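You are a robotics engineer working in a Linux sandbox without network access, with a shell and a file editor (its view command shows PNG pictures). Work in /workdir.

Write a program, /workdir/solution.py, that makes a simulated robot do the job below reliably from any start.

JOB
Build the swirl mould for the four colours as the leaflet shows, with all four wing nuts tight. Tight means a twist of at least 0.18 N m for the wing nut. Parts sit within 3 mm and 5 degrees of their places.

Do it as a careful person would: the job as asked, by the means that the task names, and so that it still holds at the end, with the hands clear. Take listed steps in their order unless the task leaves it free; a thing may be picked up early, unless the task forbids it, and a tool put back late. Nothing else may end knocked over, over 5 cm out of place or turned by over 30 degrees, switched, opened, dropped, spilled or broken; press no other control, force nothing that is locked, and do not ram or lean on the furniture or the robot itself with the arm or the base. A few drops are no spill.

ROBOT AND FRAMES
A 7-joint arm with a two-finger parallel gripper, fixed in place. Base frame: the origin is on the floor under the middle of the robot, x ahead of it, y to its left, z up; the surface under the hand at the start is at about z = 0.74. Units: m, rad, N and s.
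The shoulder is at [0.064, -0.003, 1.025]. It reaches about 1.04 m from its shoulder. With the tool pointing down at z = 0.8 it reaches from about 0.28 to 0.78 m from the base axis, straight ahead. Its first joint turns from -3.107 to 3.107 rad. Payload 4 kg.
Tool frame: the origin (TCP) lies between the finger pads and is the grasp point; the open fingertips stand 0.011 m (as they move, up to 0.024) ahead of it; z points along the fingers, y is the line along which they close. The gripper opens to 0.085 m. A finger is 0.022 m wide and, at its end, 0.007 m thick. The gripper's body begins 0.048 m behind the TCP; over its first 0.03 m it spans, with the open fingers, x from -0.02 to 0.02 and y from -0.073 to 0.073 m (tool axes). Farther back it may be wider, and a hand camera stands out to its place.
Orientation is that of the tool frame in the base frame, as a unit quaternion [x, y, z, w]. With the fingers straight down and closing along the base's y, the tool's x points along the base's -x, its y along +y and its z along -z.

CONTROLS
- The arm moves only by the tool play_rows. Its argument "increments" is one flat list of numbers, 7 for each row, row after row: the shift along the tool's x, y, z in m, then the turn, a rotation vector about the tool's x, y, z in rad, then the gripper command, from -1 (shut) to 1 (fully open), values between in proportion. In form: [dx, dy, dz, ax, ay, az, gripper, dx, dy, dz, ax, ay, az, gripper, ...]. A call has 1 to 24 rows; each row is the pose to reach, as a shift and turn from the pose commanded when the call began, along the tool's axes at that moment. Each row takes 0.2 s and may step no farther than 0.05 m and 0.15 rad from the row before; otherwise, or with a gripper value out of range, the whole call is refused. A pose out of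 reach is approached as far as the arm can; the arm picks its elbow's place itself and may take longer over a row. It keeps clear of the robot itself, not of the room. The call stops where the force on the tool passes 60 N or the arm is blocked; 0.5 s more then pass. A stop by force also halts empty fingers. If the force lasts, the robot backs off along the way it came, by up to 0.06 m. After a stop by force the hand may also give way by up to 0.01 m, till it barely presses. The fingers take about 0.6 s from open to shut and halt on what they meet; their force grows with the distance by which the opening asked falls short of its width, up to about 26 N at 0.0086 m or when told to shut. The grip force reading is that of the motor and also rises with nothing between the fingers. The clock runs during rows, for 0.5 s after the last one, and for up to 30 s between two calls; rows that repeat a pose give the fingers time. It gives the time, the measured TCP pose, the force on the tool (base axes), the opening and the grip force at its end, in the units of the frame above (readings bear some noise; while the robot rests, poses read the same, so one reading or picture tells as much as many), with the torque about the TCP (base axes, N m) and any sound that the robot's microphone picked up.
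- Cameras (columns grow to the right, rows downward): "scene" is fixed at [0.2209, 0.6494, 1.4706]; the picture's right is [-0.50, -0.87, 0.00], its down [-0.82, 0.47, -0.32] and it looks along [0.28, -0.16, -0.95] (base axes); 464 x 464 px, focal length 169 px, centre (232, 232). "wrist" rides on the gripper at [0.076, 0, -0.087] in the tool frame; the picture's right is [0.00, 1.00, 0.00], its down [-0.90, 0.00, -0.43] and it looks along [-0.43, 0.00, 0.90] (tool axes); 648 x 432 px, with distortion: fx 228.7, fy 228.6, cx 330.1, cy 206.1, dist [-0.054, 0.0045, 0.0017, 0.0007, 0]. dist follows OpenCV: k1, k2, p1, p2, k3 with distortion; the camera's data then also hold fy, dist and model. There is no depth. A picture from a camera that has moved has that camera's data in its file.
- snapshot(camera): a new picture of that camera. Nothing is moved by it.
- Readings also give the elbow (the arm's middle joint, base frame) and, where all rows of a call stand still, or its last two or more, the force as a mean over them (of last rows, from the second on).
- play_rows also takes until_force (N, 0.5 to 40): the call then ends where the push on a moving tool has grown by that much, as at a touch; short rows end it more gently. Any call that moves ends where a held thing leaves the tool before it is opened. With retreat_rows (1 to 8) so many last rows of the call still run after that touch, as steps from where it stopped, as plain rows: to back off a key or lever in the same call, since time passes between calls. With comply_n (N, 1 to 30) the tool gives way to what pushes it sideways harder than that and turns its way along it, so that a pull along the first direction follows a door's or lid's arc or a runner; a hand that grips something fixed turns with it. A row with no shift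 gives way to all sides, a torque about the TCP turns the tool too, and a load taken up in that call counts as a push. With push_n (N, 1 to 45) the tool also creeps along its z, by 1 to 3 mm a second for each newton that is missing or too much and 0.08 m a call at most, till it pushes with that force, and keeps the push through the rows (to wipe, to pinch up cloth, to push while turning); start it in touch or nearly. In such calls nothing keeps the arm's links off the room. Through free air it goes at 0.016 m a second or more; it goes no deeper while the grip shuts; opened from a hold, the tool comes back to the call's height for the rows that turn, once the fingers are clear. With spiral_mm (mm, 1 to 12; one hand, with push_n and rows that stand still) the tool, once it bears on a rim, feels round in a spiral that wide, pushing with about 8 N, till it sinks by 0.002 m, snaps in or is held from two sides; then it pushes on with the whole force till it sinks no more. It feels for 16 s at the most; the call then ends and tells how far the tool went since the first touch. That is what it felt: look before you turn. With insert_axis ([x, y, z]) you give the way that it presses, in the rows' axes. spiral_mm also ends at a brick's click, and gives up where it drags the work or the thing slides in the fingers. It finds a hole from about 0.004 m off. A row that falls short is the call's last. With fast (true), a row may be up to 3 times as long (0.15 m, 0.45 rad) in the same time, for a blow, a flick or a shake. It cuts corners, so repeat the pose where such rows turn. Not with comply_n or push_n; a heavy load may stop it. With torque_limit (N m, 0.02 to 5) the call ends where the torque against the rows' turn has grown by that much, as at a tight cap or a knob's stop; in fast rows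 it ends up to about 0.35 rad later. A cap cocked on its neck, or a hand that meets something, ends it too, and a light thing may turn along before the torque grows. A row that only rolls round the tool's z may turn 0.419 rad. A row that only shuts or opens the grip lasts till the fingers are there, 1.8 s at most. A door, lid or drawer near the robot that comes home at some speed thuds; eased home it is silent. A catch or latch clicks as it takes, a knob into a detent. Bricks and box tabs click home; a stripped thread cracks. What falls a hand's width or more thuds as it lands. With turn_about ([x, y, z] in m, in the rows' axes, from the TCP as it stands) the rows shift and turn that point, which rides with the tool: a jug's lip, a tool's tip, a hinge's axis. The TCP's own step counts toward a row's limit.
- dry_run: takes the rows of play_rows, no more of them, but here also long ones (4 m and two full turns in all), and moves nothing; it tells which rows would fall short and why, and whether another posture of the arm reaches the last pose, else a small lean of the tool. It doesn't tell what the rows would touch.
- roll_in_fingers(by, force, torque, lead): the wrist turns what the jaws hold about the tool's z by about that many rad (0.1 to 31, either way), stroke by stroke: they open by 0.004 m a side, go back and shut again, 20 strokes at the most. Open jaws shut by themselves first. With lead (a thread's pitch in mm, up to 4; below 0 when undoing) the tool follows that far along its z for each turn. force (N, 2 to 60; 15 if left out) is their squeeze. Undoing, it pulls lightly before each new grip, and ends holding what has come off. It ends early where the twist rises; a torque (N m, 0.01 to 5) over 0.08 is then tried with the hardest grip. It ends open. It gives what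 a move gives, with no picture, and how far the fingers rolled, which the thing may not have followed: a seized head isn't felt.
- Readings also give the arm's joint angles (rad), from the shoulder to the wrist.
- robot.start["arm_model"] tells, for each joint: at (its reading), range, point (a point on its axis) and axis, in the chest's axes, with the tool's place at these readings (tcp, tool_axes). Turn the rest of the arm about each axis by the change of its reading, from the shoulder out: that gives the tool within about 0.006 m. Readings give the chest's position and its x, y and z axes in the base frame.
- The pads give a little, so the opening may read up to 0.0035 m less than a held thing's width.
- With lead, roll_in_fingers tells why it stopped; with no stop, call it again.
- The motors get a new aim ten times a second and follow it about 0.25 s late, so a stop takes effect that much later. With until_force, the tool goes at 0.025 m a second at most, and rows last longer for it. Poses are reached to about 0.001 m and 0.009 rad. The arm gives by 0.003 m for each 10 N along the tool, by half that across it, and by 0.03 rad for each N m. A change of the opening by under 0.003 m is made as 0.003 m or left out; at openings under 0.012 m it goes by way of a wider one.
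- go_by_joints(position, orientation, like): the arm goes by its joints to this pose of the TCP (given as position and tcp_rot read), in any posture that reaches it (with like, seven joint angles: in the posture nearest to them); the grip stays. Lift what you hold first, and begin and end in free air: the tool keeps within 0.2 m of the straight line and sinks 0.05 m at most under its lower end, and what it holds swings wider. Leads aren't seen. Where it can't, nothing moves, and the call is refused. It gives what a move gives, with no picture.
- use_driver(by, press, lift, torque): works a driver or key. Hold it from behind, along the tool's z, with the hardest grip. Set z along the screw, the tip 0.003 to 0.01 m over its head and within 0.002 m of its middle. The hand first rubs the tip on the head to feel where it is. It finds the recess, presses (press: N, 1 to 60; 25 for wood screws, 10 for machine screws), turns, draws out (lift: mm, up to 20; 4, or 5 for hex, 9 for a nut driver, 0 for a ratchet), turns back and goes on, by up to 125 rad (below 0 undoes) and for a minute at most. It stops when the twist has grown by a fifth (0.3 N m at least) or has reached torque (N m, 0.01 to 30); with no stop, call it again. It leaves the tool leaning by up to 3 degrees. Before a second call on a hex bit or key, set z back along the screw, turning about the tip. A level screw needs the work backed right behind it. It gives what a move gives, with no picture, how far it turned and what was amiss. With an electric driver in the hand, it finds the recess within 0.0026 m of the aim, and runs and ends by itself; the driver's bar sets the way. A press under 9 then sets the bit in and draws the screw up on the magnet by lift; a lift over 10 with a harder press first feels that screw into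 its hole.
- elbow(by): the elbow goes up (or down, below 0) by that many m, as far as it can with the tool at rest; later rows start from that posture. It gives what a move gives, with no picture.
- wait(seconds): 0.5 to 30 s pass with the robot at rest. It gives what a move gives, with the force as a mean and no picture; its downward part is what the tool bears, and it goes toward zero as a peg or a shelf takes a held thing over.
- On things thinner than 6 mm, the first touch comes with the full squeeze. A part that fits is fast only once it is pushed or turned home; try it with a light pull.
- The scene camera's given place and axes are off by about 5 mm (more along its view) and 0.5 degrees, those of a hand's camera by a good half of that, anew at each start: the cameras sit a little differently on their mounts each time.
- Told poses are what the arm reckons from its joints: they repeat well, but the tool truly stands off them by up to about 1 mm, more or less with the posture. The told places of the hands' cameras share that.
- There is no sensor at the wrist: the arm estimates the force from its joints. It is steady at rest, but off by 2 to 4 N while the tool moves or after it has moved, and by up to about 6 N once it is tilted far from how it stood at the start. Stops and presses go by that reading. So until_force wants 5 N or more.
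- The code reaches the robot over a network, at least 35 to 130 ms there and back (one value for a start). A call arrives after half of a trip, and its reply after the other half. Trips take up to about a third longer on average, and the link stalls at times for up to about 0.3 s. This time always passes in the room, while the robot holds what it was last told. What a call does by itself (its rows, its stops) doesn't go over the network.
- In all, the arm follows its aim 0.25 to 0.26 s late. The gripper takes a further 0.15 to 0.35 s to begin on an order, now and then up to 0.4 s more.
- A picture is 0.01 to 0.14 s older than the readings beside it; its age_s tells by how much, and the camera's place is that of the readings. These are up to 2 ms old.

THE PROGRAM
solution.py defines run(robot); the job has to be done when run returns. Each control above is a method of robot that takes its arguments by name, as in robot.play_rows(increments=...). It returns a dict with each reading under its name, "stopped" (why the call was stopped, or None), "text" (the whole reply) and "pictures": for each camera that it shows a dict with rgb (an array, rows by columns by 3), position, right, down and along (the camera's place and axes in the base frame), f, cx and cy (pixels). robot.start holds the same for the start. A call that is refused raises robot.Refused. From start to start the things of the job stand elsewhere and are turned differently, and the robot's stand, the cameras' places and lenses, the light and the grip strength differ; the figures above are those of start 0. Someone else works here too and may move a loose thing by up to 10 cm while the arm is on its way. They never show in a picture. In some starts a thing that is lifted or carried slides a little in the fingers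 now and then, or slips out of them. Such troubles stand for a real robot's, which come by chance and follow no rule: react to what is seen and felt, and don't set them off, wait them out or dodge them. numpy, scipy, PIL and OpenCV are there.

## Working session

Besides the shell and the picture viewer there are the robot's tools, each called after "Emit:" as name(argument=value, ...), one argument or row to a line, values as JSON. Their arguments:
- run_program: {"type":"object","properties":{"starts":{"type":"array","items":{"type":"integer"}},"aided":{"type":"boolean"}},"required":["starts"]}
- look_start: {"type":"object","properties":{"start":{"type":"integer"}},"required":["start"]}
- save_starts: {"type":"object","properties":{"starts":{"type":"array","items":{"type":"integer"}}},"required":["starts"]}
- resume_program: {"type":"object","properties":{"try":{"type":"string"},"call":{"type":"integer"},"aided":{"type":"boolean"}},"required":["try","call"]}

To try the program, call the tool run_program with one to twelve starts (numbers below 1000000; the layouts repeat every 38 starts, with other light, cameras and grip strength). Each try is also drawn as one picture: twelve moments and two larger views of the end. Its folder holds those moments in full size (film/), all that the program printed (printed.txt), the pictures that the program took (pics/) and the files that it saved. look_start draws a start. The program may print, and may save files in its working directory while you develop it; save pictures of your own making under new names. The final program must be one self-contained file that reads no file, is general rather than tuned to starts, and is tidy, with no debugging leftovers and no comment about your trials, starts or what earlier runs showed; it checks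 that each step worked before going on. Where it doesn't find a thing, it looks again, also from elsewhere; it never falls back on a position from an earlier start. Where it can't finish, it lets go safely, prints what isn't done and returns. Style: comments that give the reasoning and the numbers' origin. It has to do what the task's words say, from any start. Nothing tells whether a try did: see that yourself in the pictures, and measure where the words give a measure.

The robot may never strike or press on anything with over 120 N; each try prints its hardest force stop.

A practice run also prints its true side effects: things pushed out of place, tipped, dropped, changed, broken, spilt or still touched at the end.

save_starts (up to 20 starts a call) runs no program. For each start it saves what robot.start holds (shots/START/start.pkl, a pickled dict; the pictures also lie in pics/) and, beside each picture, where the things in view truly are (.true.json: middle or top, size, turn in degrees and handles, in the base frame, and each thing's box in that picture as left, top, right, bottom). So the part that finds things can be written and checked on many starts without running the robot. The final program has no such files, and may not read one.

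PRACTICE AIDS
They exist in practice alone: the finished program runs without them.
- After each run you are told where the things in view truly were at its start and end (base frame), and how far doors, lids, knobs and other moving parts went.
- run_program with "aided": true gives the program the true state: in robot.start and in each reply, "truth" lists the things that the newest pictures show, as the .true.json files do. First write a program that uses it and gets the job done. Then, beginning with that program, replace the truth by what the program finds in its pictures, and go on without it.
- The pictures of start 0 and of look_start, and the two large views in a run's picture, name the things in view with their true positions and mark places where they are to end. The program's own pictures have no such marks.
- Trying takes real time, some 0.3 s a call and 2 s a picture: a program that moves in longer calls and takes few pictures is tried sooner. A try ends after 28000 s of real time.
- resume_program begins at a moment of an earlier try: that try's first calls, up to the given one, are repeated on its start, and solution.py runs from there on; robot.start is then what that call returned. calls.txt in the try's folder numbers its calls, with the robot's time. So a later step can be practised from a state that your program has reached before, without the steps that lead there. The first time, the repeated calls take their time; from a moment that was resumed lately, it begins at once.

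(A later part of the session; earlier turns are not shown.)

```bash
cd /workdir; cat src/50_plan.py src/60_mould.py
```

```text
# ---------------------------------------------------------------------------
# Planning: what stands where, how a part can be held, and the ways between.
# ---------------------------------------------------------------------------


class Thing:
    def __init__(self, shape, T, seat=None):
        self.shape, self.pose = shape, T
        self.seat = seat  # its place in the base's frame, once it is built in
        self.tight = shape is not NUT
        self.cleared = False  # whether it has been looked to that it is out of the mould's way

    @property
    def boxes(self):
        return placed(self.shape.boxes, self.pose)


TABLE_HALF, BOARD_HALF = TABLE_TOP.boxes[0, 4, :2], WALL_BOARD.boxes[0, 4, :2]


class World:
    def __init__(self, table):
        self.table = table
        self.things = []
        self.cloth = np.zeros((0, 3))  # points on the cloth that lies about
        self.keep_out = NO_BOXES  # no part is set down here

    @property
    def room(self):
        """The table's plane, and its ends and back as walls: the room's walls and a cupboard stand right there."""
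        x, y = TABLE_HALF / MM
        return placed(np.vstack([box((-x - 300, x), (-y, y), (-100, 0)), box((x, x + 200), (-y, y), (0, 900)),
                                 box((-x - 300, x), (y, y + 200), (0, 900)), box((-x, x), (-y - 200, -y), (0, 900))]),
                      self.table)

    def all_of(self, *shapes):
        return [thing for thing in self.things if not shapes or thing.shape in shapes]

    def loose(self, *shapes):
        return [thing for thing in self.all_of(*shapes) if thing.seat is None]

    def built(self, *shapes):
        return [thing for thing in self.all_of(*shapes) if thing.seat is not None]

    @property
    def base(self):
        return self.all_of(BASE)[0]

    def move_mould(self, T):
        change = T @ inv(self.base.pose)
        for thing in self.built():
            thing.pose = change @ thing.pose

    def boxes(self, *without):
        return np.vstack([NO_BOXES] + [thing.boxes for thing in self.things if thing not in without])

    def in_the_way(self, thing):
        """What a part that is set down has to keep clear of: all but the boards' own slabs."""
        boards = self.all_of(WALL_BOARD, DIVIDER_BOARD)
        return np.vstack([self.boxes(thing, *boards), self.keep_out] + [board.boxes[1:] for board in boards])

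    def obstacles(self, *without):
        """Heights are known better than places, so these are sunk by 2 mm: MARGIN then leaves 1 mm overhead."""
        return placed(np.vstack([self.room, self.boxes(*without)]), shift(z=-2 * MM))

    def ground(self, points, margin):
        """The height of the one flat top, table or board, that lies under all these points, or None."""
        def depth(T, half):
            return (half - np.abs(carry(inv(T), points)[:, :2])).min(1)

        for board in self.all_of(WALL_BOARD, DIVIDER_BOARD):
            inside = depth(board.pose, BOARD_HALF)
            if inside.max() > -margin:
                return TABLE + BOARD_TOP * MM if inside.min() > margin else None
        to_cloth = np.linalg.norm((self.cloth[:, None] - points)[..., :2], axis=2).min(initial=1)
        return TABLE if min(depth(self.table, TABLE_HALF).min(), to_cloth - 0.015) > margin else None


MARGIN = 3 * MM
STAND_OFF = 0.06  # the hand looks from this far back before it takes hold
PULL_OUT = 0.035  # more than the deepest holder, 25 mm
OVERHEAD = TABLE + 0.135  # nothing but the leaflet stands higher than the mould's 114 mm

Grasp = namedtuple("Grasp", "pose width cost")
ACROSS = {"x": turn_z(np.pi / 2), "y": np.eye(4), "z": turn_x(np.pi / 2)}


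def grasps(shape, axis, width, contact, bites, cost=0.0, leans=range(-70, 71, 10)):
    """Holds across one of the part's axes. The pads' tips pass the contact point by a bite (mm); a short one costs."""
    found = []
    for lean, bite, flip in itertools.product(leans, bites, (0, np.pi)):
        T = (pose(np.array(contact) * MM) @ ACROSS[axis] @ turn_y(np.pi - lean * DEG)
             @ shift(z=bite * MM - fingertip(width * MM)) @ turn_z(flip))
        if clearance(placed(hand((width + 1) * MM), T), shape.boxes) > 0:
            found.append(Grasp(T, width * MM, cost + 0.04 * (bites[0] - bite)))
    return found


def half_turn(axis, height):
    return shift(z=height * MM) @ pose(turn=np.pi * np.eye(3)["xyz".index(axis)]) @ shift(z=-height * MM)


AROUND = range(-180, 180, 10)
# The first hold of each part is the usual one. The others serve where it lies on its side or far off.
GRASPS = {
    WALL: [grasp for x in (0, -20, 20) for grasp in grasps(WALL, "y", 20, (x, 0, 55), (16,), abs(x) / 50)]
    + grasps(WALL, "z", 70, (0, 0, 35), (7, 3), 1, AROUND),
    PIN: grasps(PIN, "y", 10, (0, 0, 95), (5, 2)) + grasps(PIN, "y", 10, (0, 0, 85), (3, 0), 0.5),
    END: grasps(END, "y", 12, (0, 0, 57), (12,)) + grasps(END, "y", 12, (-33, 0, 57), (10,), 0.5)
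    + grasps(END, "y", 12, (33, 0, 57), (10,), 0.5) + grasps(END, "z", 70, (0, 0, 35), (4, 0, -3), 1, AROUND),
    DIVIDER: grasps(DIVIDER, "y", 3, (TAB_X, 0, 84), (11, 7)),
    COMB: grasps(COMB, "y", 22, (0, 0, 22), (3.5, 1, -2), 0, AROUND)
    + [grasp for x in (-55, 55) for grasp in grasps(COMB, "z", 11, (x, 0, 22.5), (6, 2, -2), 1, AROUND)]
    + grasps(COMB, "z", 28, (0, 0, 14), (6,), 1, AROUND),
    BAR: [grasp for x in (0, -17, 17, -34, 34)
          for grasp in grasps(BAR, "y", 30, (x, 0, 4), (2.5, 0.5, -1.5, -3.5), abs(x) / 60)],
    NUT: grasps(NUT, "x", 34.6, (0, 0, 15), (7, 5, 3, 1, -1), 0, AROUND) + grasps(NUT, "z", 20.8, (0, 0, 10.4), (5, 2, -1), 1, AROUND),
}
# Turns that leave a part looking the same.
SAME = {
    WALL: [np.eye(4), half_turn("y", 35)],
    PIN: [turn_z(angle * DEG) @ flip for angle in range(0, 360, 15) for flip in (np.eye(4), half_turn("y", 50))],
    END: [np.eye(4), half_turn("y", 35)],
    DIVIDER: [np.eye(4)],
    COMB: [np.eye(4), turn_z(np.pi)],
    BAR: [np.eye(4)] + [half_turn(axis, 4) for axis in "xyz"],
    NUT: [np.eye(4), turn_z(np.pi)],
}
# Tilts, in degrees about its length, from which a part let go on the table falls upright.
# Both stay well under the angle at which it would tip the other way, some 35 degrees.
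TILTS = {COMB: (0, -16, 16, -22, 22, -27, 27), NUT: (0, -10, 10, -18, 18)}


def strain(T):
    """How awkward a pose is for the arm: infinite out of reach, and growing near the joints' stops."""
    angles = joints(T)
    if angles is None:
        return np.inf
    nearness = 1 - np.minimum(angles - JOINT_LOW, JOINT_HIGH - angles) / (1, 0.2, 1, 0.3, 0.5, 0.3, 0.8)
    return (np.maximum(nearness, 0) ** 2).sum()


def effort(tool, rise):
    """Cost of a tool pose that is reached along the fingers and left straight up, or the other way round."""
    cost = strain(tool) if tool[2, 2] < 0.05 else np.inf
    if cost < np.inf:
        cost = max(cost, strain(tool @ shift(z=-STAND_OFF)), strain(moved(tool, rise * UP)))
    return cost + 2 * (1 + tool[2, 2])


def opening_for(tool, width, rise, obstacles):
    """The widest useful opening with which the hand fits in at this pose, or None."""
    def free(opening, poses):
        boxes = hand(opening)
        return all(clearance(placed(boxes, T), obstacles, 2 * MARGIN) >= MARGIN for T in poses)

    if free(width, [moved(tool, far * UP) for far in spaced(0, rise, 0.03)]):
        for spare in (22 * MM, 14 * MM, 8 * MM):
            if free(min(width + spare, WIDEST), [tool @ shift(z=-far) for far in spaced(0, STAND_OFF, 0.02)]):
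                return min(width + spare, WIDEST)
    return None


Stop = namedtuple("Stop", "cost part opening")  # the part's pose where the hand takes or leaves it
Hold = namedtuple("Hold", "grasp take")
Move = namedtuple("Move", "cost grasp take leave")


def look_alikes(shape, poses):
    return (np.array(poses)[:, None] @ np.array(SAME[shape])).reshape(-1, 4, 4)


def best_stop(poses, grasp, rise, obstacles):
    """The cheapest of a part's poses that the hand can serve with this grasp, or None."""
    tools = poses @ grasp.pose
    lowest = (tools[:, 2, :3] @ hand_corners(grasp.width).T).min(1) + tools[:, 2, 3]
    options = [(effort(tools[i], rise) + 4 * (1 - np.abs(poses[i, 2, :3]).max()), i) for i in np.nonzero(lowest > TABLE)[0]]
    for cost, i in sorted(options):
        opening = opening_for(tools[i], grasp.width, rise, obstacles) if cost < np.inf else None
        if opening:
            return Stop(cost + 30 * (grasp.width + 22 * MM - opening), poses[i], opening)
    return None


def holds_for(shape, T, obstacles):
    """All grasps with which a part can be taken from this pose."""
    poses = look_alikes(shape, [T])
    holds = [Hold(grasp, best_stop(poses, grasp, PULL_OUT, obstacles)) for grasp in GRASPS[shape]]
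    return [hold for hold in holds if hold.take]


def best_move(shape, holds, goals, rise, obstacles):
    """The cheapest way to bring a part to one of the goals with one of these holds, or None."""
    if not goals:
        return None
    goals = look_alikes(shape, goals)
    bounds = [grasp.cost + take.cost + 2 + 2 * (goals[:, 2, :3] @ grasp.pose[:3, 2]).min() for grasp, take in holds]
    best = None
    for i in np.argsort(bounds):
        if best and bounds[i] >= best.cost:
            break
        grasp, take = holds[i]
        leave = best_stop(goals, grasp, rise, obstacles)
        if leave and (not best or grasp.cost + take.cost + leave.cost < best.cost):
            best = Move(grasp.cost + take.cost + leave.cost, grasp, take, leave)
    return best


def free_spots(world, thing, count=10):
    """Places on the table or on a board, within easy reach and with most room around them."""
    boxes = world.in_the_way(thing)
    probe = box((-1, 1), (-1, 1), (0, 60))
    rated = []
    for radius in np.arange(0.34, 0.68, 0.02):
        for azimuth in heading(world.table[:3, 0]) + np.arange(-1.5, 1.5, 0.02 / radius):
            spot = from_polar(azimuth, radius, TABLE, 0)[:3, 3]
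            if world.ground(spot[None], 0.035):
                rated.append((abs(radius - 0.54) / 5 - clearance(placed(probe, pose(spot)), boxes, 0.08), spot))
    spots = []
    for _, spot in sorted(rated, key=lambda option: option[0]):
        if len(spots) < count and all(np.linalg.norm(spot - other) > 0.07 for other in spots):
            spots.append(spot)
    return spots


def set_down_poses(world, thing, spot, turn):
    """A part's poses on a spot, turned so and then all the way round, where it keeps clear of other things."""
    boxes, poses = world.in_the_way(thing), []
    for yaw in range(0, 360, 15):
        T = turn_z(yaw * DEG) @ turn
        T = moved(T, spot - middle(thing.shape, T))
        height = world.ground(corners(placed(thing.shape.boxes, T)), 0.01)
        if height and clearance(placed(thing.shape.boxes, resting(thing.shape, T, height)), boxes) > 0.012:
            poses.append(resting(thing.shape, T, height))
    return poses


def best_set_down(world, thing, holds):
    """A move to a free spot that stands the part up or, failing that, lays it so that the next move can."""
    shape, obstacles = thing.shape, world.obstacles(thing)
    spots = free_spots(world, thing)
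    standing = [[T for tilt in TILTS.get(shape, (0,)) for T in set_down_poses(world, thing, spot, turn_x(tilt * DEG))]
                for spot in spots]
    for goals in standing:
        move = best_move(shape, holds, goals, PULL_OUT, obstacles)
        if move:
            return move
    for spot, goals in zip(spots, standing):
        poses = set_down_poses(world, thing, spot, thing.pose)
        while move := best_move(shape, holds, poses, PULL_OUT, obstacles):
            if best_move(shape, holds_for(shape, move.leave.part, obstacles), goals, PULL_OUT, obstacles):
                return move
            poses = [T for T in poses if gap(nearest_like(shape, T, move.leave.part), move.leave.part)[1] > 20 * DEG]
    return None


def nearest_like(shape, T, other):
    """The look-alike of the pose T that is nearest to the other."""
    return min(look_alikes(shape, [T]), key=lambda like: gap(like, other)[1])


def climb(T, height, radius):
    """Poses from T up to a height, drawn in towards the robot where the reach ends, and at last to the radius."""
    polar = to_polar(T)
    poses = [T]
    for polar[2] in spaced(polar[2], max(height, polar[2]), 0.02)[1:]:
        while joints(from_polar(*polar)) is None and polar[1] > 0.4:
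            polar[1] -= 0.005
        poses.append(from_polar(*polar))
    polar[1] = min(polar[1], radius)
    return poses + [from_polar(*polar)]


def route(start, goal, load, obstacles):
    """Rows up, across and down that keep the load (boxes in the tool frame) clear, or None."""
    def room(T):
        return clearance(placed(load, T), obstacles, 0.02)

    def level(T):
        return T[2, 3] + OVERHEAD - corners(placed(load, T))[:, 2].min()

    def fine(poses, least):
        angles = [joints(T) for T in poses[1:]]
        return (all(a is not None for a in angles) and np.abs(np.diff(angles, axis=0)).max(initial=0) < 0.7
                and all(room(T) > least for T in poses))

    for extra, radius in itertools.product((0, 0.04, 0.09, 0.15), (1, 0.58, 0.46)):
        up, down = (climb(T, level(T) + extra, radius) for T in (start, goal))
        across = [at_height(T, max(T[2, 3], level(T))) for T in arc(up[-1], down[-1])]
        if (fine(up, min(room(start), 0.012) - 2 * MM) and fine(down, min(room(goal), 0.012) - 2 * MM)
                and fine(across, min(room(up[-1]), room(down[-1])) - 5 * MM)):
            # The arm lags and would cut the corners, so it gets a row to catch up at each.
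            return rows_along(up) + [up[-1]] + rows_along(across) + [down[-1]] + rows_along(down[::-1])
    return None


# ---------------------------------------------------------------------------
# The mould: where each part belongs, in the base's frame.
# ---------------------------------------------------------------------------

RIM = PLATE + WALL_HEIGHT  # the top of walls, ends and dividers
PIN_FOOT = 8


def seat_at(x, y, z, yaw):
    return pose(np.array([x, y, z]) * MM, (0, 0, yaw * DEG))


# The leaflet's steps. The +y side of walls and ends, with the grooves, looks inwards. The outer
# dividers have their tabs at one end and the middle one at the other.
SEATS = {
    WALL: [seat_at(0, -ROW_Y, PLATE, 0), seat_at(0, ROW_Y, PLATE, 180)],
    PIN: [seat_at(0, y, PIN_FOOT, 0) for y in (-ROW_Y, ROW_Y)],
    END: [seat_at(END_X, 0, PLATE, 90), seat_at(-END_X, 0, PLATE, -90)],
    DIVIDER: [seat_at(0, -PITCH, PLATE, 0), seat_at(0, 0, PLATE, 180), seat_at(0, PITCH, PLATE, 0)],
    COMB: [seat_at(0, 0, RIM - 17, 90)],
    BAR: [seat_at(x, 0, RIM, 90) for x in (-STUD_X, STUD_X)],
    NUT: [seat_at(x, y, RIM + 8, 0) for x, y in STUDS],
}
# How far above its seat a part first meets what it has to slide over or into.
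ENTRY = {WALL: (STUD_TOP - PLATE) * MM, PIN: (RIM - PIN_FOOT) * MM, END: WALL_HEIGHT * MM, DIVIDER: WALL_HEIGHT * MM,
         COMB: (PIN_FOOT + 100 - RIM) * MM, BAR: (STUD_TOP - RIM) * MM, NUT: (STUD_TOP - RIM - 8) * MM}
THREAD = 6 * MM  # a nut slides on till it is this far above the bar
CROWDED = 0.04  # nearer to a wall than this, the hand hardly gets at a small part
HOVER = 7 * MM  # above the entry, while the part is lined up
# The parts that guide another one in, and how far from its middle they do so.
GUIDES = {PIN: (WALL, 0), END: (WALL, 46 * MM), DIVIDER: (END, 108 * MM), COMB: (PIN, ROW_Y * MM)}
SCREW_REACH = 0.68  # a nut is turned with the tool straight down, which reaches 0.69 m at that height


def open_seats(world, shape):
    return [seat for seat in SEATS[shape] if not any(thing.seat is seat for thing in world.built())]


def lined_up(world, shape, seat):
    """A seat in the robot's frame, shifted and turned by the play that its guides have taken up."""
    T = world.base.pose @ seat
    if shape not in GUIDES:
        return T
    kind, half = GUIDES[shape]
    offsets = []
    for side in (-1, 1):
        point = carry(T, (side * half, 0, RIM * MM - seat[2, 3]))
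        guide = min(world.built(kind), key=lambda thing: np.linalg.norm(thing.pose[:2, 3] - point[:2]))
        drawn = nearest_like(kind, world.base.pose @ guide.seat, guide.pose)
        offsets.append((carry(guide.pose @ inv(drawn), point) - point) @ T[:3, :3])
    (x0, y0, _), (x1, y1, _) = offsets
    return T @ shift((x0 + x1) / 2, (y0 + y1) / 2) @ turn_z((y1 - y0) / (2 * half) if half else 0)


def due(world):
    """The kind of part that the leaflet asks for next, or None."""
    return next((shape for shape in SEATS if open_seats(world, shape)), None)


def best_fitting(world, thing, holds, seat):
    """The cheapest move of a part into a seat, or None."""
    shape, spins = thing.shape, [0]
    if shape is NUT:  # it goes on at any turn, but has to be seen from straight above to find the stud
        spins = np.arange(0, 180, 30) * DEG
        holds = [hold for hold in holds if hold.grasp.pose[2, 2] < -0.99]
    goals = [world.base.pose @ seat @ turn_z(spin) for spin in spins]
    return best_move(shape, holds, goals, ENTRY[shape] + HOVER, world.obstacles(thing))


def pairing(world, shape):
    """Loose parts matched with open seats so that the last one too can be put in; the easiest pair first."""
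    things, seats = world.loose(shape), open_seats(world, shape)
    costs = np.full((len(things), len(seats)), 99.0)
    for i, thing in enumerate(things):
        holds = holds_for(shape, thing.pose, world.obstacles(thing))
        for j, seat in enumerate(seats):
            move = best_fitting(world, thing, holds, seat)
            costs[i, j] = move.cost if move else costs[i, j]
    return [(things[i], seats[j]) for i, j in sorted(zip(*linear_sum_assignment(costs)), key=lambda pair: costs[pair])]


def site(path):
    """The room that the base sweeps on a path, and that the finished mould takes at its end."""
    return np.vstack([placed(BASE.boxes[:1], T) for T in path] + [placed(box((-145, 145), (-66, 66), (0, 120)), path[-1])])


def stud_reach(T):
    return np.hypot(*(carry(T, [(x * MM, y * MM, 0) for x, y in STUDS]) - SHOULDER)[:, :2].T).max()


def haul_path(world, movable):
    """Poses of the base for a short slide that brings all studs within reach, past all but the movable things."""
    start = world.base.pose
    if stud_reach(start) <= SCREW_REACH:
        return [start]
    boxes = world.boxes(*world.built(), *movable)
    least = min(4 * MM, clearance(placed(BASE.boxes, start), boxes) - 0.5 * MM)
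    along, aside = (world.table[:3, axis] for axis in (0, 1))

    def slid(pull, side, turn):
        return moved(start @ turn_z(turn), side * aside - pull * along)

    def free(T):
        plate = placed(BASE.boxes, T)
        return clearance(plate, boxes, 0.01) > least and world.ground(corners(plate[:1]), 0.001) == TABLE

    options = itertools.product(np.arange(0, 0.25, 0.01), np.arange(-20, 21) * 4 * MM, np.arange(-30, 31) * 2 * DEG)
    for pull, side, turn in sorted(options, key=lambda option: np.hypot(np.hypot(*option[:2]), 0.1 * option[2])):
        goal = slid(pull, side, turn)
        if stud_reach(goal) < SCREW_REACH - 4 * MM and free(goal):
            for via in (slid(share * pull, side, turn) for share in (1, 0.5, 0)):
                path = rows_along([start, via, goal], 0.01)
                if all(free(T) for T in path):
                    return path
    raise Trouble("there is no room to bring the mould within reach")
```

```bash
cd /workdir; cat src/70_hands.py src/80_builder.py src/90_run.py
```

```text
# ---------------------------------------------------------------------------
# Handling: look, take, carry, slide home, screw down.
# ---------------------------------------------------------------------------

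TOUCH = 7  # N; the force reading is off by up to 4 N on the move
CREEP = 8 * MM  # rows this short end gently at a touch
HUB, PAST_WINGS = 14.6 * MM, 46 * MM  # openings: on a nut's barrel, and clear of its wings at any turn
TWIST = 0.45  # N m; 0.18 is asked for, and the reading's noise is about 0.07
ROLL_STEP = 0.2  # faster rolls make the arm swing its elbow


class Hands:
    def __init__(self, robot):
        self.robot = robot
        self.arm = Arm(robot)
        self.mount = inv(self.arm.tcp) @ camera_place(robot.start["pictures"]["wrist"])
        self.world = None
        self.held = self.grasp = None
        self.grip = self.taken = None  # the held thing's pose in the tool frame: as last seen, and as taken
        self.release = WIDEST  # the opening that there is room for where the hand last went in

    def look(self):
        data = self.robot.snapshot(camera="wrist")["pictures"]["wrist"]
        if self.held:
            self.held.pose = self.arm.tcp @ self.grip
        return Picture(data, self.arm.tcp, self.arm.opening, self.mount)

    def load(self, opening):
        """Boxes of the hand and of what it holds, in the tool frame."""
        return np.vstack([placed(self.held.shape.boxes, self.grip), hand(self.grasp.width)]) if self.held else hand(opening)

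    def follow(self, rows, jaws=None):
        """A move through free air, which has to arrive."""
        stopped = self.arm.play(rows, jaws)
        if stopped or np.any(np.greater(gap(self.arm.tcp, rows[-1]), (4 * MM, 2 * DEG))):
            self.arm.aim = self.arm.aim if stopped else self.arm.tcp
            raise Trouble(f"the arm did not get where it should ({stopped or 'it fell short'})")
        self.arm.sync()

    def go(self, target, jaws=None, step=ROW_SHIFT):
        self.follow(rows_along([self.arm.aim, target], step), jaws)

    def travel(self, goal, jaws=None):
        rows = route(self.arm.aim, goal, self.load(max(self.arm.jaws, jaws or 0)), self.world.obstacles(self.held))
        if not rows:
            raise Trouble("there is no clear way")
        self.follow(rows, jaws)
        if abs(self.arm.reply["joint angles"][2]) > 0.35:  # rolling swings the elbow out, but plans have it straight up
            self.arm.call(self.robot.elbow, by=0.2)

    def locate(self, thing, picture):
        """One picture tells little of depth, so the thing keeps its height and tilt."""
        found = fit(thing.shape, thing.pose, [picture], self.world.boxes(thing), spread(2, 0.2, 0.2, 2), search=8)
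        if found.support < SEEN:
            raise Trouble(f"the {thing.shape.name} is not where it was")
        thing.pose = found.pose

    def holding(self):
        return -2.2 * MM < self.arm.opening - self.grasp.width < 2.2 * MM

    def locate_held(self, picture):
        """A held part sits as it was taken, unless the picture agrees clearly better with its having slid."""
        shape, others = self.held.shape, self.world.boxes(self.held)
        pads_at = picture.tool @ shift(z=fingertip(picture.opening) - 8 * MM)

        def attempt(slide, turn, search):
            play = [slide * MM, 0.3 * MM, slide * MM, 0.4 * DEG, turn * DEG, 0.4 * DEG]
            return fit(shape, picture.tool @ self.taken, [picture], others, play, pads_at, search)

        found, slid = attempt(0.6, 0.3, 4), attempt(3, 3, 14)
        if slid.support > found.support + 0.1:
            found, self.taken = slid, inv(picture.tool) @ slid.pose
        if found.support < SEEN or not self.holding():
            raise Trouble(f"the {shape.name} has moved in the fingers")
        self.held.pose, self.grip = found.pose, inv(picture.tool) @ found.pose

    def locate_mould(self, picture, parts=()):
        """Fits the mould as a whole, then each of these parts within its play."""
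        world = self.world
        built = world.built()
        T = pose((*world.base.pose[:2, 3], TABLE), heading(world.base.pose[:3, 0]) * UP)
        found = fit(joined(built, world.base.pose), T, [picture], world.boxes(*built), spread(2, 0.4, 0.05, 1))
        if found.support < SEEN:
            raise Trouble("the mould is not where it was")
        world.move_mould(found.pose)
        for thing in parts:
            T = nearest_like(thing.shape, world.base.pose @ thing.seat, thing.pose)
            found = fit(thing.shape, T, [picture], world.boxes(thing), spread(0.7, 0.05, 0.05, 0.4), search=4)
            if found.support > SEEN and found.count > 15:
                thing.pose = found.pose

    def locate_nut(self, nut, picture):
        """A nut on its stud may stand at any turn and height. Returns how far it is above the bar."""
        self.locate_mould(picture)
        seat, others = self.world.base.pose @ nut.seat, self.world.boxes(nut)
        found = max((fit(NUT, seat @ pose(z * MM * UP, spin * DEG * UP), [picture], others, spread(0.5, 2, 1, 10), search=5)
                     for z in (0, 3, 6) for spin in range(0, 180, 20)), key=lambda one: one.support)
        if found.support < SEEN:
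            raise Trouble("the nut is not on its stud")
        nut.pose = found.pose
        return nut.pose[2, 3] - seat[2, 3]

    def reach_in(self, tool, what):
        self.go(tool @ shift(z=-0.035))
        if self.arm.go(tool, step=CREEP, until_force=TOUCH) and gap(self.arm.tcp, tool)[0] > 2.5 * MM:
            raise Trouble(f"the fingers met something on their way to the {what.name}")

    def take(self, thing, move):
        thing.pose, self.grasp, self.release = move.take.part, move.grasp, move.take.opening
        self.travel(thing.pose @ move.grasp.pose @ shift(z=-STAND_OFF), self.release)
        self.locate(thing, self.look())
        tool = thing.pose @ move.grasp.pose
        self.reach_in(tool, thing.shape)
        self.arm.set_jaws(0)
        if not self.holding():
            raise Trouble(f"the fingers missed the {thing.shape.name}")
        # The pads square the part up; along them it stays where the arm found it.
        off = inv(self.arm.tcp) @ tool
        self.held = thing
        self.grip = self.taken = pose(off[:3, 3] * (1, 0, 1), rotvec(off) * (0, 1, 0)) @ inv(move.grasp.pose)

    def lift(self, height):
        self.go(moved(self.arm.aim, height * UP), step=0.015)

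    def let_go(self, opening):
        if self.held:
            self.held.pose, self.held = self.arm.tcp @ self.grip, None
        self.release = opening
        self.arm.set_jaws(opening)
        self.go(self.arm.aim @ shift(z=-STAND_OFF), step=0.02)

    def sink(self, height, pushes=1):
        """Lowers the held part's origin to a height, pushing on past so many touches. Tells if it got there."""
        for _ in range(pushes):
            above = (self.arm.tcp @ self.grip)[2, 3] - height
            self.arm.go(moved(self.arm.aim, -(above + 1.5 * MM) * UP), step=CREEP, until_force=TOUCH)
            if not self.holding():
                raise Trouble(f"the {self.held.shape.name} slipped out of the fingers")
            if (self.arm.tcp @ self.grip)[2, 3] < height + 2 * MM:
                return True
        return False

    def set_down(self, leave):
        thing = self.held
        self.travel(moved(leave.part, PULL_OUT * UP) @ inv(self.grip))
        self.locate_held(self.look())
        self.go(moved(leave.part, 0.01 * UP) @ inv(self.grip))
        if not self.sink(leave.part[2, 3]) and (self.arm.tcp @ self.grip)[2, 3] > leave.part[2, 3] + 4 * MM:
            raise Trouble(f"something lies where the {thing.shape.name} was to be set down")
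        self.let_go(leave.opening)
        if thing.pose[2, 2] > 0.85:  # it has tipped upright
            ground = corners(placed(thing.shape.boxes, leave.part))[:, 2].min()
            thing.pose = resting(thing.shape, pose(thing.pose[:3, 3], heading(thing.pose[:3, 0]) * UP), ground)

    def line_up(self, seat, same, nudge):
        """Brings the held part over its seat. Both show in the same picture, so the camera's errors cancel."""
        shape = self.held.shape
        guides = self.world.built(GUIDES[shape][0]) if shape in GUIDES else []
        for _ in range(4):
            picture = self.look()
            self.locate_held(picture)
            self.locate_mould(picture, guides)
            home = moved(lined_up(self.world, shape, seat), nudge)
            target = moved(home, (ENTRY[shape] + HOVER) * UP) @ same
            far, angle = gap(self.held.pose, target)
            if angle > 0.5 * DEG:
                self.go(target @ inv(self.grip))
                continue
            # The arm aims in steps of half a degree. What is left of the turn is evened out about the part's foot.
            foot = inv(same)[:3, 3]
            offset = carry(target, foot) - carry(self.held.pose, foot)
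            if np.hypot(*offset[:2]) > 0.5 * MM or offset[2] < -3 * MM:
                self.go(moved(self.arm.aim, self.arm.tcp[:3, 3] + offset - self.arm.aim[:3, 3]))
            if far < 3 * MM:
                break
        return home @ same

    def slide_in(self, seat, leave):
        """Lines the held part up and lowers it into its seat. Where it catches, it tries a little aside."""
        shape = self.held.shape
        same = inv(self.world.base.pose @ seat) @ leave.part
        depth = ENTRY[shape] - (THREAD if shape is NUT else 0)
        self.travel(moved(leave.part, (ENTRY[shape] + HOVER + 0.015) * UP) @ inv(self.grip))
        for x, y in [(0, 0), (0, 0), (1, 0), (-1, 0), (0, 1), (0, -1), (1, 1), (-1, -1), (1, -1), (-1, 1)]:
            home = self.line_up(seat, same, self.world.base.pose[:3, :3] @ (x, y, 0) * 0.9 * MM)
            entry = home[2, 3] + ENTRY[shape]
            # A long part that catches at one end turns in the fingers without any force to speak of, so each stage is looked at.
            if all(self.sink(entry - stage, pushes) and self.steady() for stage, pushes in ((7 * MM, 1), (depth, 3))):
                return
            self.lift(entry + HOVER - (self.arm.tcp @ self.grip)[2, 3])
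        raise Trouble(f"the {shape.name} does not go in")

    def steady(self):
        before = self.grip
        self.locate_held(self.look())
        return farthest(self.held.shape, before, self.grip) < 3 * MM

    def roll_to(self, T, roll, deeper=0.0, **options):
        """Rolls the tool, which stands at T but for its roll. Returns why it stopped early, or None."""
        start = to_polar(self.arm.aim)[3]
        shares = spaced(0, 1, ROLL_STEP / max(abs(roll - start), ROLL_STEP))[1:]
        azimuth, radius, height = to_polar(T)[:3]
        return self.arm.play([from_polar(azimuth, radius, height - share * deeper, start + share * (roll - start))
                              for share in shares], **options)

    def screw_down(self, nut):
        """Turns a nut in half turns, till it has twice in a row resisted with the twist asked.

        The jaws shut on the barrel, so that the wings lie between the pads and can't slip past them.
        Clockwise is towards a smaller roll.
        """
        self.release = PAST_WINGS
        centre = self.world.base.pose @ nut.seat
        azimuth, radius = to_polar(centre)[:2]
        self.travel(from_polar(azimuth, radius, centre[2, 3] + 0.09, self.stroke_start(heading(nut.pose[:3, 0]) - azimuth)), PAST_WINGS)
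        self.locate_nut(nut, self.look())
        azimuth, radius = to_polar(nut.pose)[:2]
        tool = from_polar(azimuth, radius, centre[2, 3] + 3.5 * MM + fingertip(HUB), self.stroke_start(heading(nut.pose[:3, 0]) - azimuth))
        self.roll_to(self.arm.aim, to_polar(tool)[3])
        self.reach_in(tool, NUT)
        turned, stops = 0.0, 0
        while stops < 2:
            self.arm.set_jaws(0)
            if abs(self.arm.opening - HUB) > 3 * MM or turned > 9 * 2 * np.pi:
                raise Trouble("the nut does not turn down")
            start = to_polar(self.arm.tcp)[3]
            stopped = self.roll_to(tool, -np.pi / 2, 0.8 * MM, torque_limit=TWIST)
            if stopped and "torque" not in stopped:
                raise Trouble(f"turning the nut ended early ({stopped})")
            end = to_polar(self.arm.tcp)[3]
            turned += start - end
            # The wings lag by up to 30 degrees before they meet the pads, and the arm gives about as much again.
            stops = 0 if not stopped else stops + 1 if start - end < 90 * DEG else 1
            self.arm.aim = self.arm.tcp if stopped else self.arm.aim
            self.arm.set_jaws(PAST_WINGS)
            if stops < 2:
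                self.roll_to(tool, self.stroke_start(end + (25 * DEG if stopped else 0)))
        self.let_go(PAST_WINGS)
        if self.locate_nut(nut, self.look()) > 2.5 * MM:
            raise Trouble("the nut has jammed above the bar")
        nut.tight = True

    @staticmethod
    def stroke_start(roll):
        """The roll, or the one half a turn on, that leaves at least 70 degrees to turn."""
        return (roll + 20 * DEG) % np.pi - 20 * DEG


# ---------------------------------------------------------------------------
# The job: look round, then one step after the other, each planned from what was last seen.
# ---------------------------------------------------------------------------

LOOKOUT = 1.05  # the fingers pass over the leaflet's top, 0.27 m above the table


class Builder(Hands):
    def __init__(self, robot):
        super().__init__(robot)
        self.rounds = 0
        self.wood = None
        self.overview = []  # pictures that show where the table ends

    def find_table(self):
        """First sight of the table. The hand starts rolled close to its stop, so it turns the short way."""
        azimuth, radius, height = to_polar(self.arm.tcp)[:3]
        self.go(from_polar(azimuth, radius, max(height, LOOKOUT), np.sign(self.arm.reply["joint angles"][6]) * np.pi / 2))
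        scene = self.robot.snapshot(camera="scene")["pictures"]["scene"]
        self.overview += [Picture(scene, self.arm.tcp, self.arm.opening, inv(self.arm.tcp) @ camera_place(scene)), self.look()]
        self.world = World(find_table(self.overview, [wood_colour([picture]) for picture in self.overview]))

    def sweep(self, radius, height, roll):
        """Pictures along an arc over the table, drawn in where the room's walls are near. Each round has other places."""
        load, obstacles = self.load(WIDEST), self.world.obstacles(self.held)
        turns = np.linspace(-52, 52, 6) + (0, 7, -7)[self.rounds % 3]
        azimuths = heading(self.world.table[:3, 0]) + turns * DEG
        pictures = []
        for azimuth in azimuths[::1 if to_polar(self.arm.tcp)[0] < azimuths.mean() else -1]:
            options = (from_polar(azimuth, drawn_in, height, roll) for drawn_in in np.arange(radius, 0.33, -0.03))
            for T in options:
                if joints(T) is not None and clearance(placed(load, T), obstacles, 0.06) > 0.05:
                    self.travel(T, None if self.held else WIDEST)
                    pictures.append(self.look())
                    pictures[-1].hand = np.vstack([placed(load[:-len(hand(WIDEST))], self.arm.tcp), pictures[-1].hand])
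                    break
        return pictures

    def look_round(self):
        """Two sweeps, with the camera on either side of the hand, and from them all that is on the table."""
        if not self.world:
            self.find_table()
        world, first = self.world, not self.world.things
        height = LOOKOUT if first or self.held else LOOKOUT - 0.07
        roll = np.copysign(np.pi / 2, to_polar(self.arm.tcp)[3])
        self.rounds += 1
        pictures = []
        for radius, roll in ((0.42, roll), (0.62, -roll)):
            pictures += self.sweep(radius, height, roll)
            if not pictures:
                raise Trouble("there is no room to look round")
            if first:
                self.wood = wood_colour(pictures)
                world.table = find_table(self.overview + pictures,
                                         [wood_colour([picture]) for picture in self.overview] + [self.wood] * len(pictures))
        if first:
            find_mould(table_survey(world, pictures, self.wood), world)
            self.mount = calibrate(pictures, self.mount, world.base.pose)
            for picture in pictures:
                picture.set_mount(self.mount)
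        take_stock(world, pictures, self.wood, self.held)

    def look_from_both_sides(self, point):
        """Two pictures of a place, from as low and near as there is room for."""
        azimuth, radius = to_polar(pose(point))[:2]
        obstacles = self.world.obstacles()
        rolls = np.linspace(1, -1, 7) * np.copysign(80 * DEG, to_polar(self.arm.tcp)[3])
        for above, back in sorted(itertools.product(np.arange(0.06, 0.22, 0.02), np.arange(0, 0.32, 0.02)), key=sum):
            poses = [from_polar(azimuth, radius - np.copysign(back, radius - 0.45), point[2] + above, roll) for roll in rolls]
            if all(joints(T) is not None and clearance(placed(hand(WIDEST), T), obstacles) > 0.025 for T in poses):
                self.travel(poses[0], WIDEST)
                first = self.look()
                self.follow(rows_along(poses))
                return [first, self.look()]
        raise Trouble("there is no room for a closer look")

    def holds_on(self, thing):
        """Has a close look at a loose part, and tells how it can be taken."""
        point = (*middle(thing.shape, thing.pose)[:2], corners(thing.boxes)[:, 2].max())
        find_again(self.world, thing, self.look_from_both_sides(np.array(point)), self.wood)
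        return holds_for(thing.shape, thing.pose, self.world.obstacles(thing))

    def carry_on(self, thing, holds, seats):
        """Brings a part into the first of these seats that it can, or else to a free spot. Tells if it found a way."""
        moves = ((best_fitting(self.world, thing, holds, seat), seat) for seat in seats)
        move, seat = next((option for option in moves if option[0]), (None, None))
        if not move and thing.shape is not DIVIDER:  # a divider can't stand by itself
            move = best_set_down(self.world, thing, holds)
        if not move:
            return False
        if not self.held:
            self.take(thing, move)
            self.lift(PULL_OUT)
        if seat is None:
            self.set_down(move.leave)
        else:
            self.slide_in(seat, move.leave)
            thing.seat = seat
            self.let_go(move.leave.opening)
            self.locate_mould(self.look(), self.world.built(WALL, PIN, END))
        return True

    def haul(self, path):
        """Slides the mould along a path by its first wall."""
        world = self.world
        wall = world.built(WALL)[0]
        obstacles = world.obstacles(wall, world.base)
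        moves = []
        for grasp, take in holds_for(WALL, wall.pose, obstacles):
            leave = best_stop((path[-1] @ inv(path[0]) @ take.part)[None], grasp, 0.01, obstacles)
            moves += [Move(grasp.cost + take.cost + leave.cost, grasp, take, leave)] if leave else []
        if not moves:
            raise Trouble("the mould can't be held to slide it")
        move = min(moves, key=lambda move: move.cost)
        self.take(wall, move)
        self.held = None
        tool = inv(path[0]) @ self.arm.aim
        self.arm.play([T @ tool for T in path], until_force=25)
        world.move_mould(self.arm.tcp @ inv(tool))
        self.let_go(move.leave.opening)
        self.locate_mould(self.look(), [wall])

    def step(self):
        """Does the next thing that is to be done. Tells if there was one."""
        world, shape = self.world, due(self.world)
        if self.held:
            self.locate_held(self.look())
            seats = open_seats(world, shape) if self.held.shape is shape else []
            if not self.carry_on(self.held, [Hold(self.grasp, Stop(0, None, None))], seats):
                raise Trouble(f"there is no place for the {self.held.shape.name}")
            return True
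        for nut in world.built(NUT):
            if not nut.tight:
                self.screw_down(nut)
                return True
        if shape is None:
            return False
        # The small parts may lie where the mould has to pass, or where its walls would keep the hand from them.
        path = haul_path(world, world.loose(COMB, NUT))
        world.keep_out = site(path)
        for thing in world.loose(COMB, NUT) if shape is WALL else []:
            if clearance(thing.boxes, world.keep_out, 0.05) < CROWDED and not thing.cleared:
                thing.cleared = True
                if self.carry_on(thing, self.holds_on(thing), []):
                    return True
        if len(path) > 1 and len(world.built()) > 1:
            self.haul(haul_path(world, []))
            return True
        for thing, seat in pairing(world, shape):
            if self.carry_on(thing, self.holds_on(thing), [seat] + open_seats(world, shape)):
                return True
        raise Trouble(f"no {shape.name} is found that can be taken")

    def back_off(self):
        """From wherever a step ended, out into free air."""
        arm = self.arm
        if self.held and not self.holding():
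            self.held = None
        if not self.held and arm.tcp[2, 3] < OVERHEAD + 0.03:
            arm.set_jaws(self.release)
            arm.go(arm.aim @ shift(z=-STAND_OFF), step=0.02)
        arm.play(rows_along(climb(arm.aim, TABLE + 0.22, 0.6), 0.02))


MOST_TROUBLES, MOST_STEPS = 10, 60


def run(robot):
    builder = Builder(robot)
    for _ in range(MOST_TROUBLES):
        try:
            builder.look_round()
            for _ in range(MOST_STEPS):
                if not builder.step():
                    break
            break
        except Trouble as trouble:
            print(f"Looking again, since {trouble}.")
            builder.back_off()
    builder.back_off()
```

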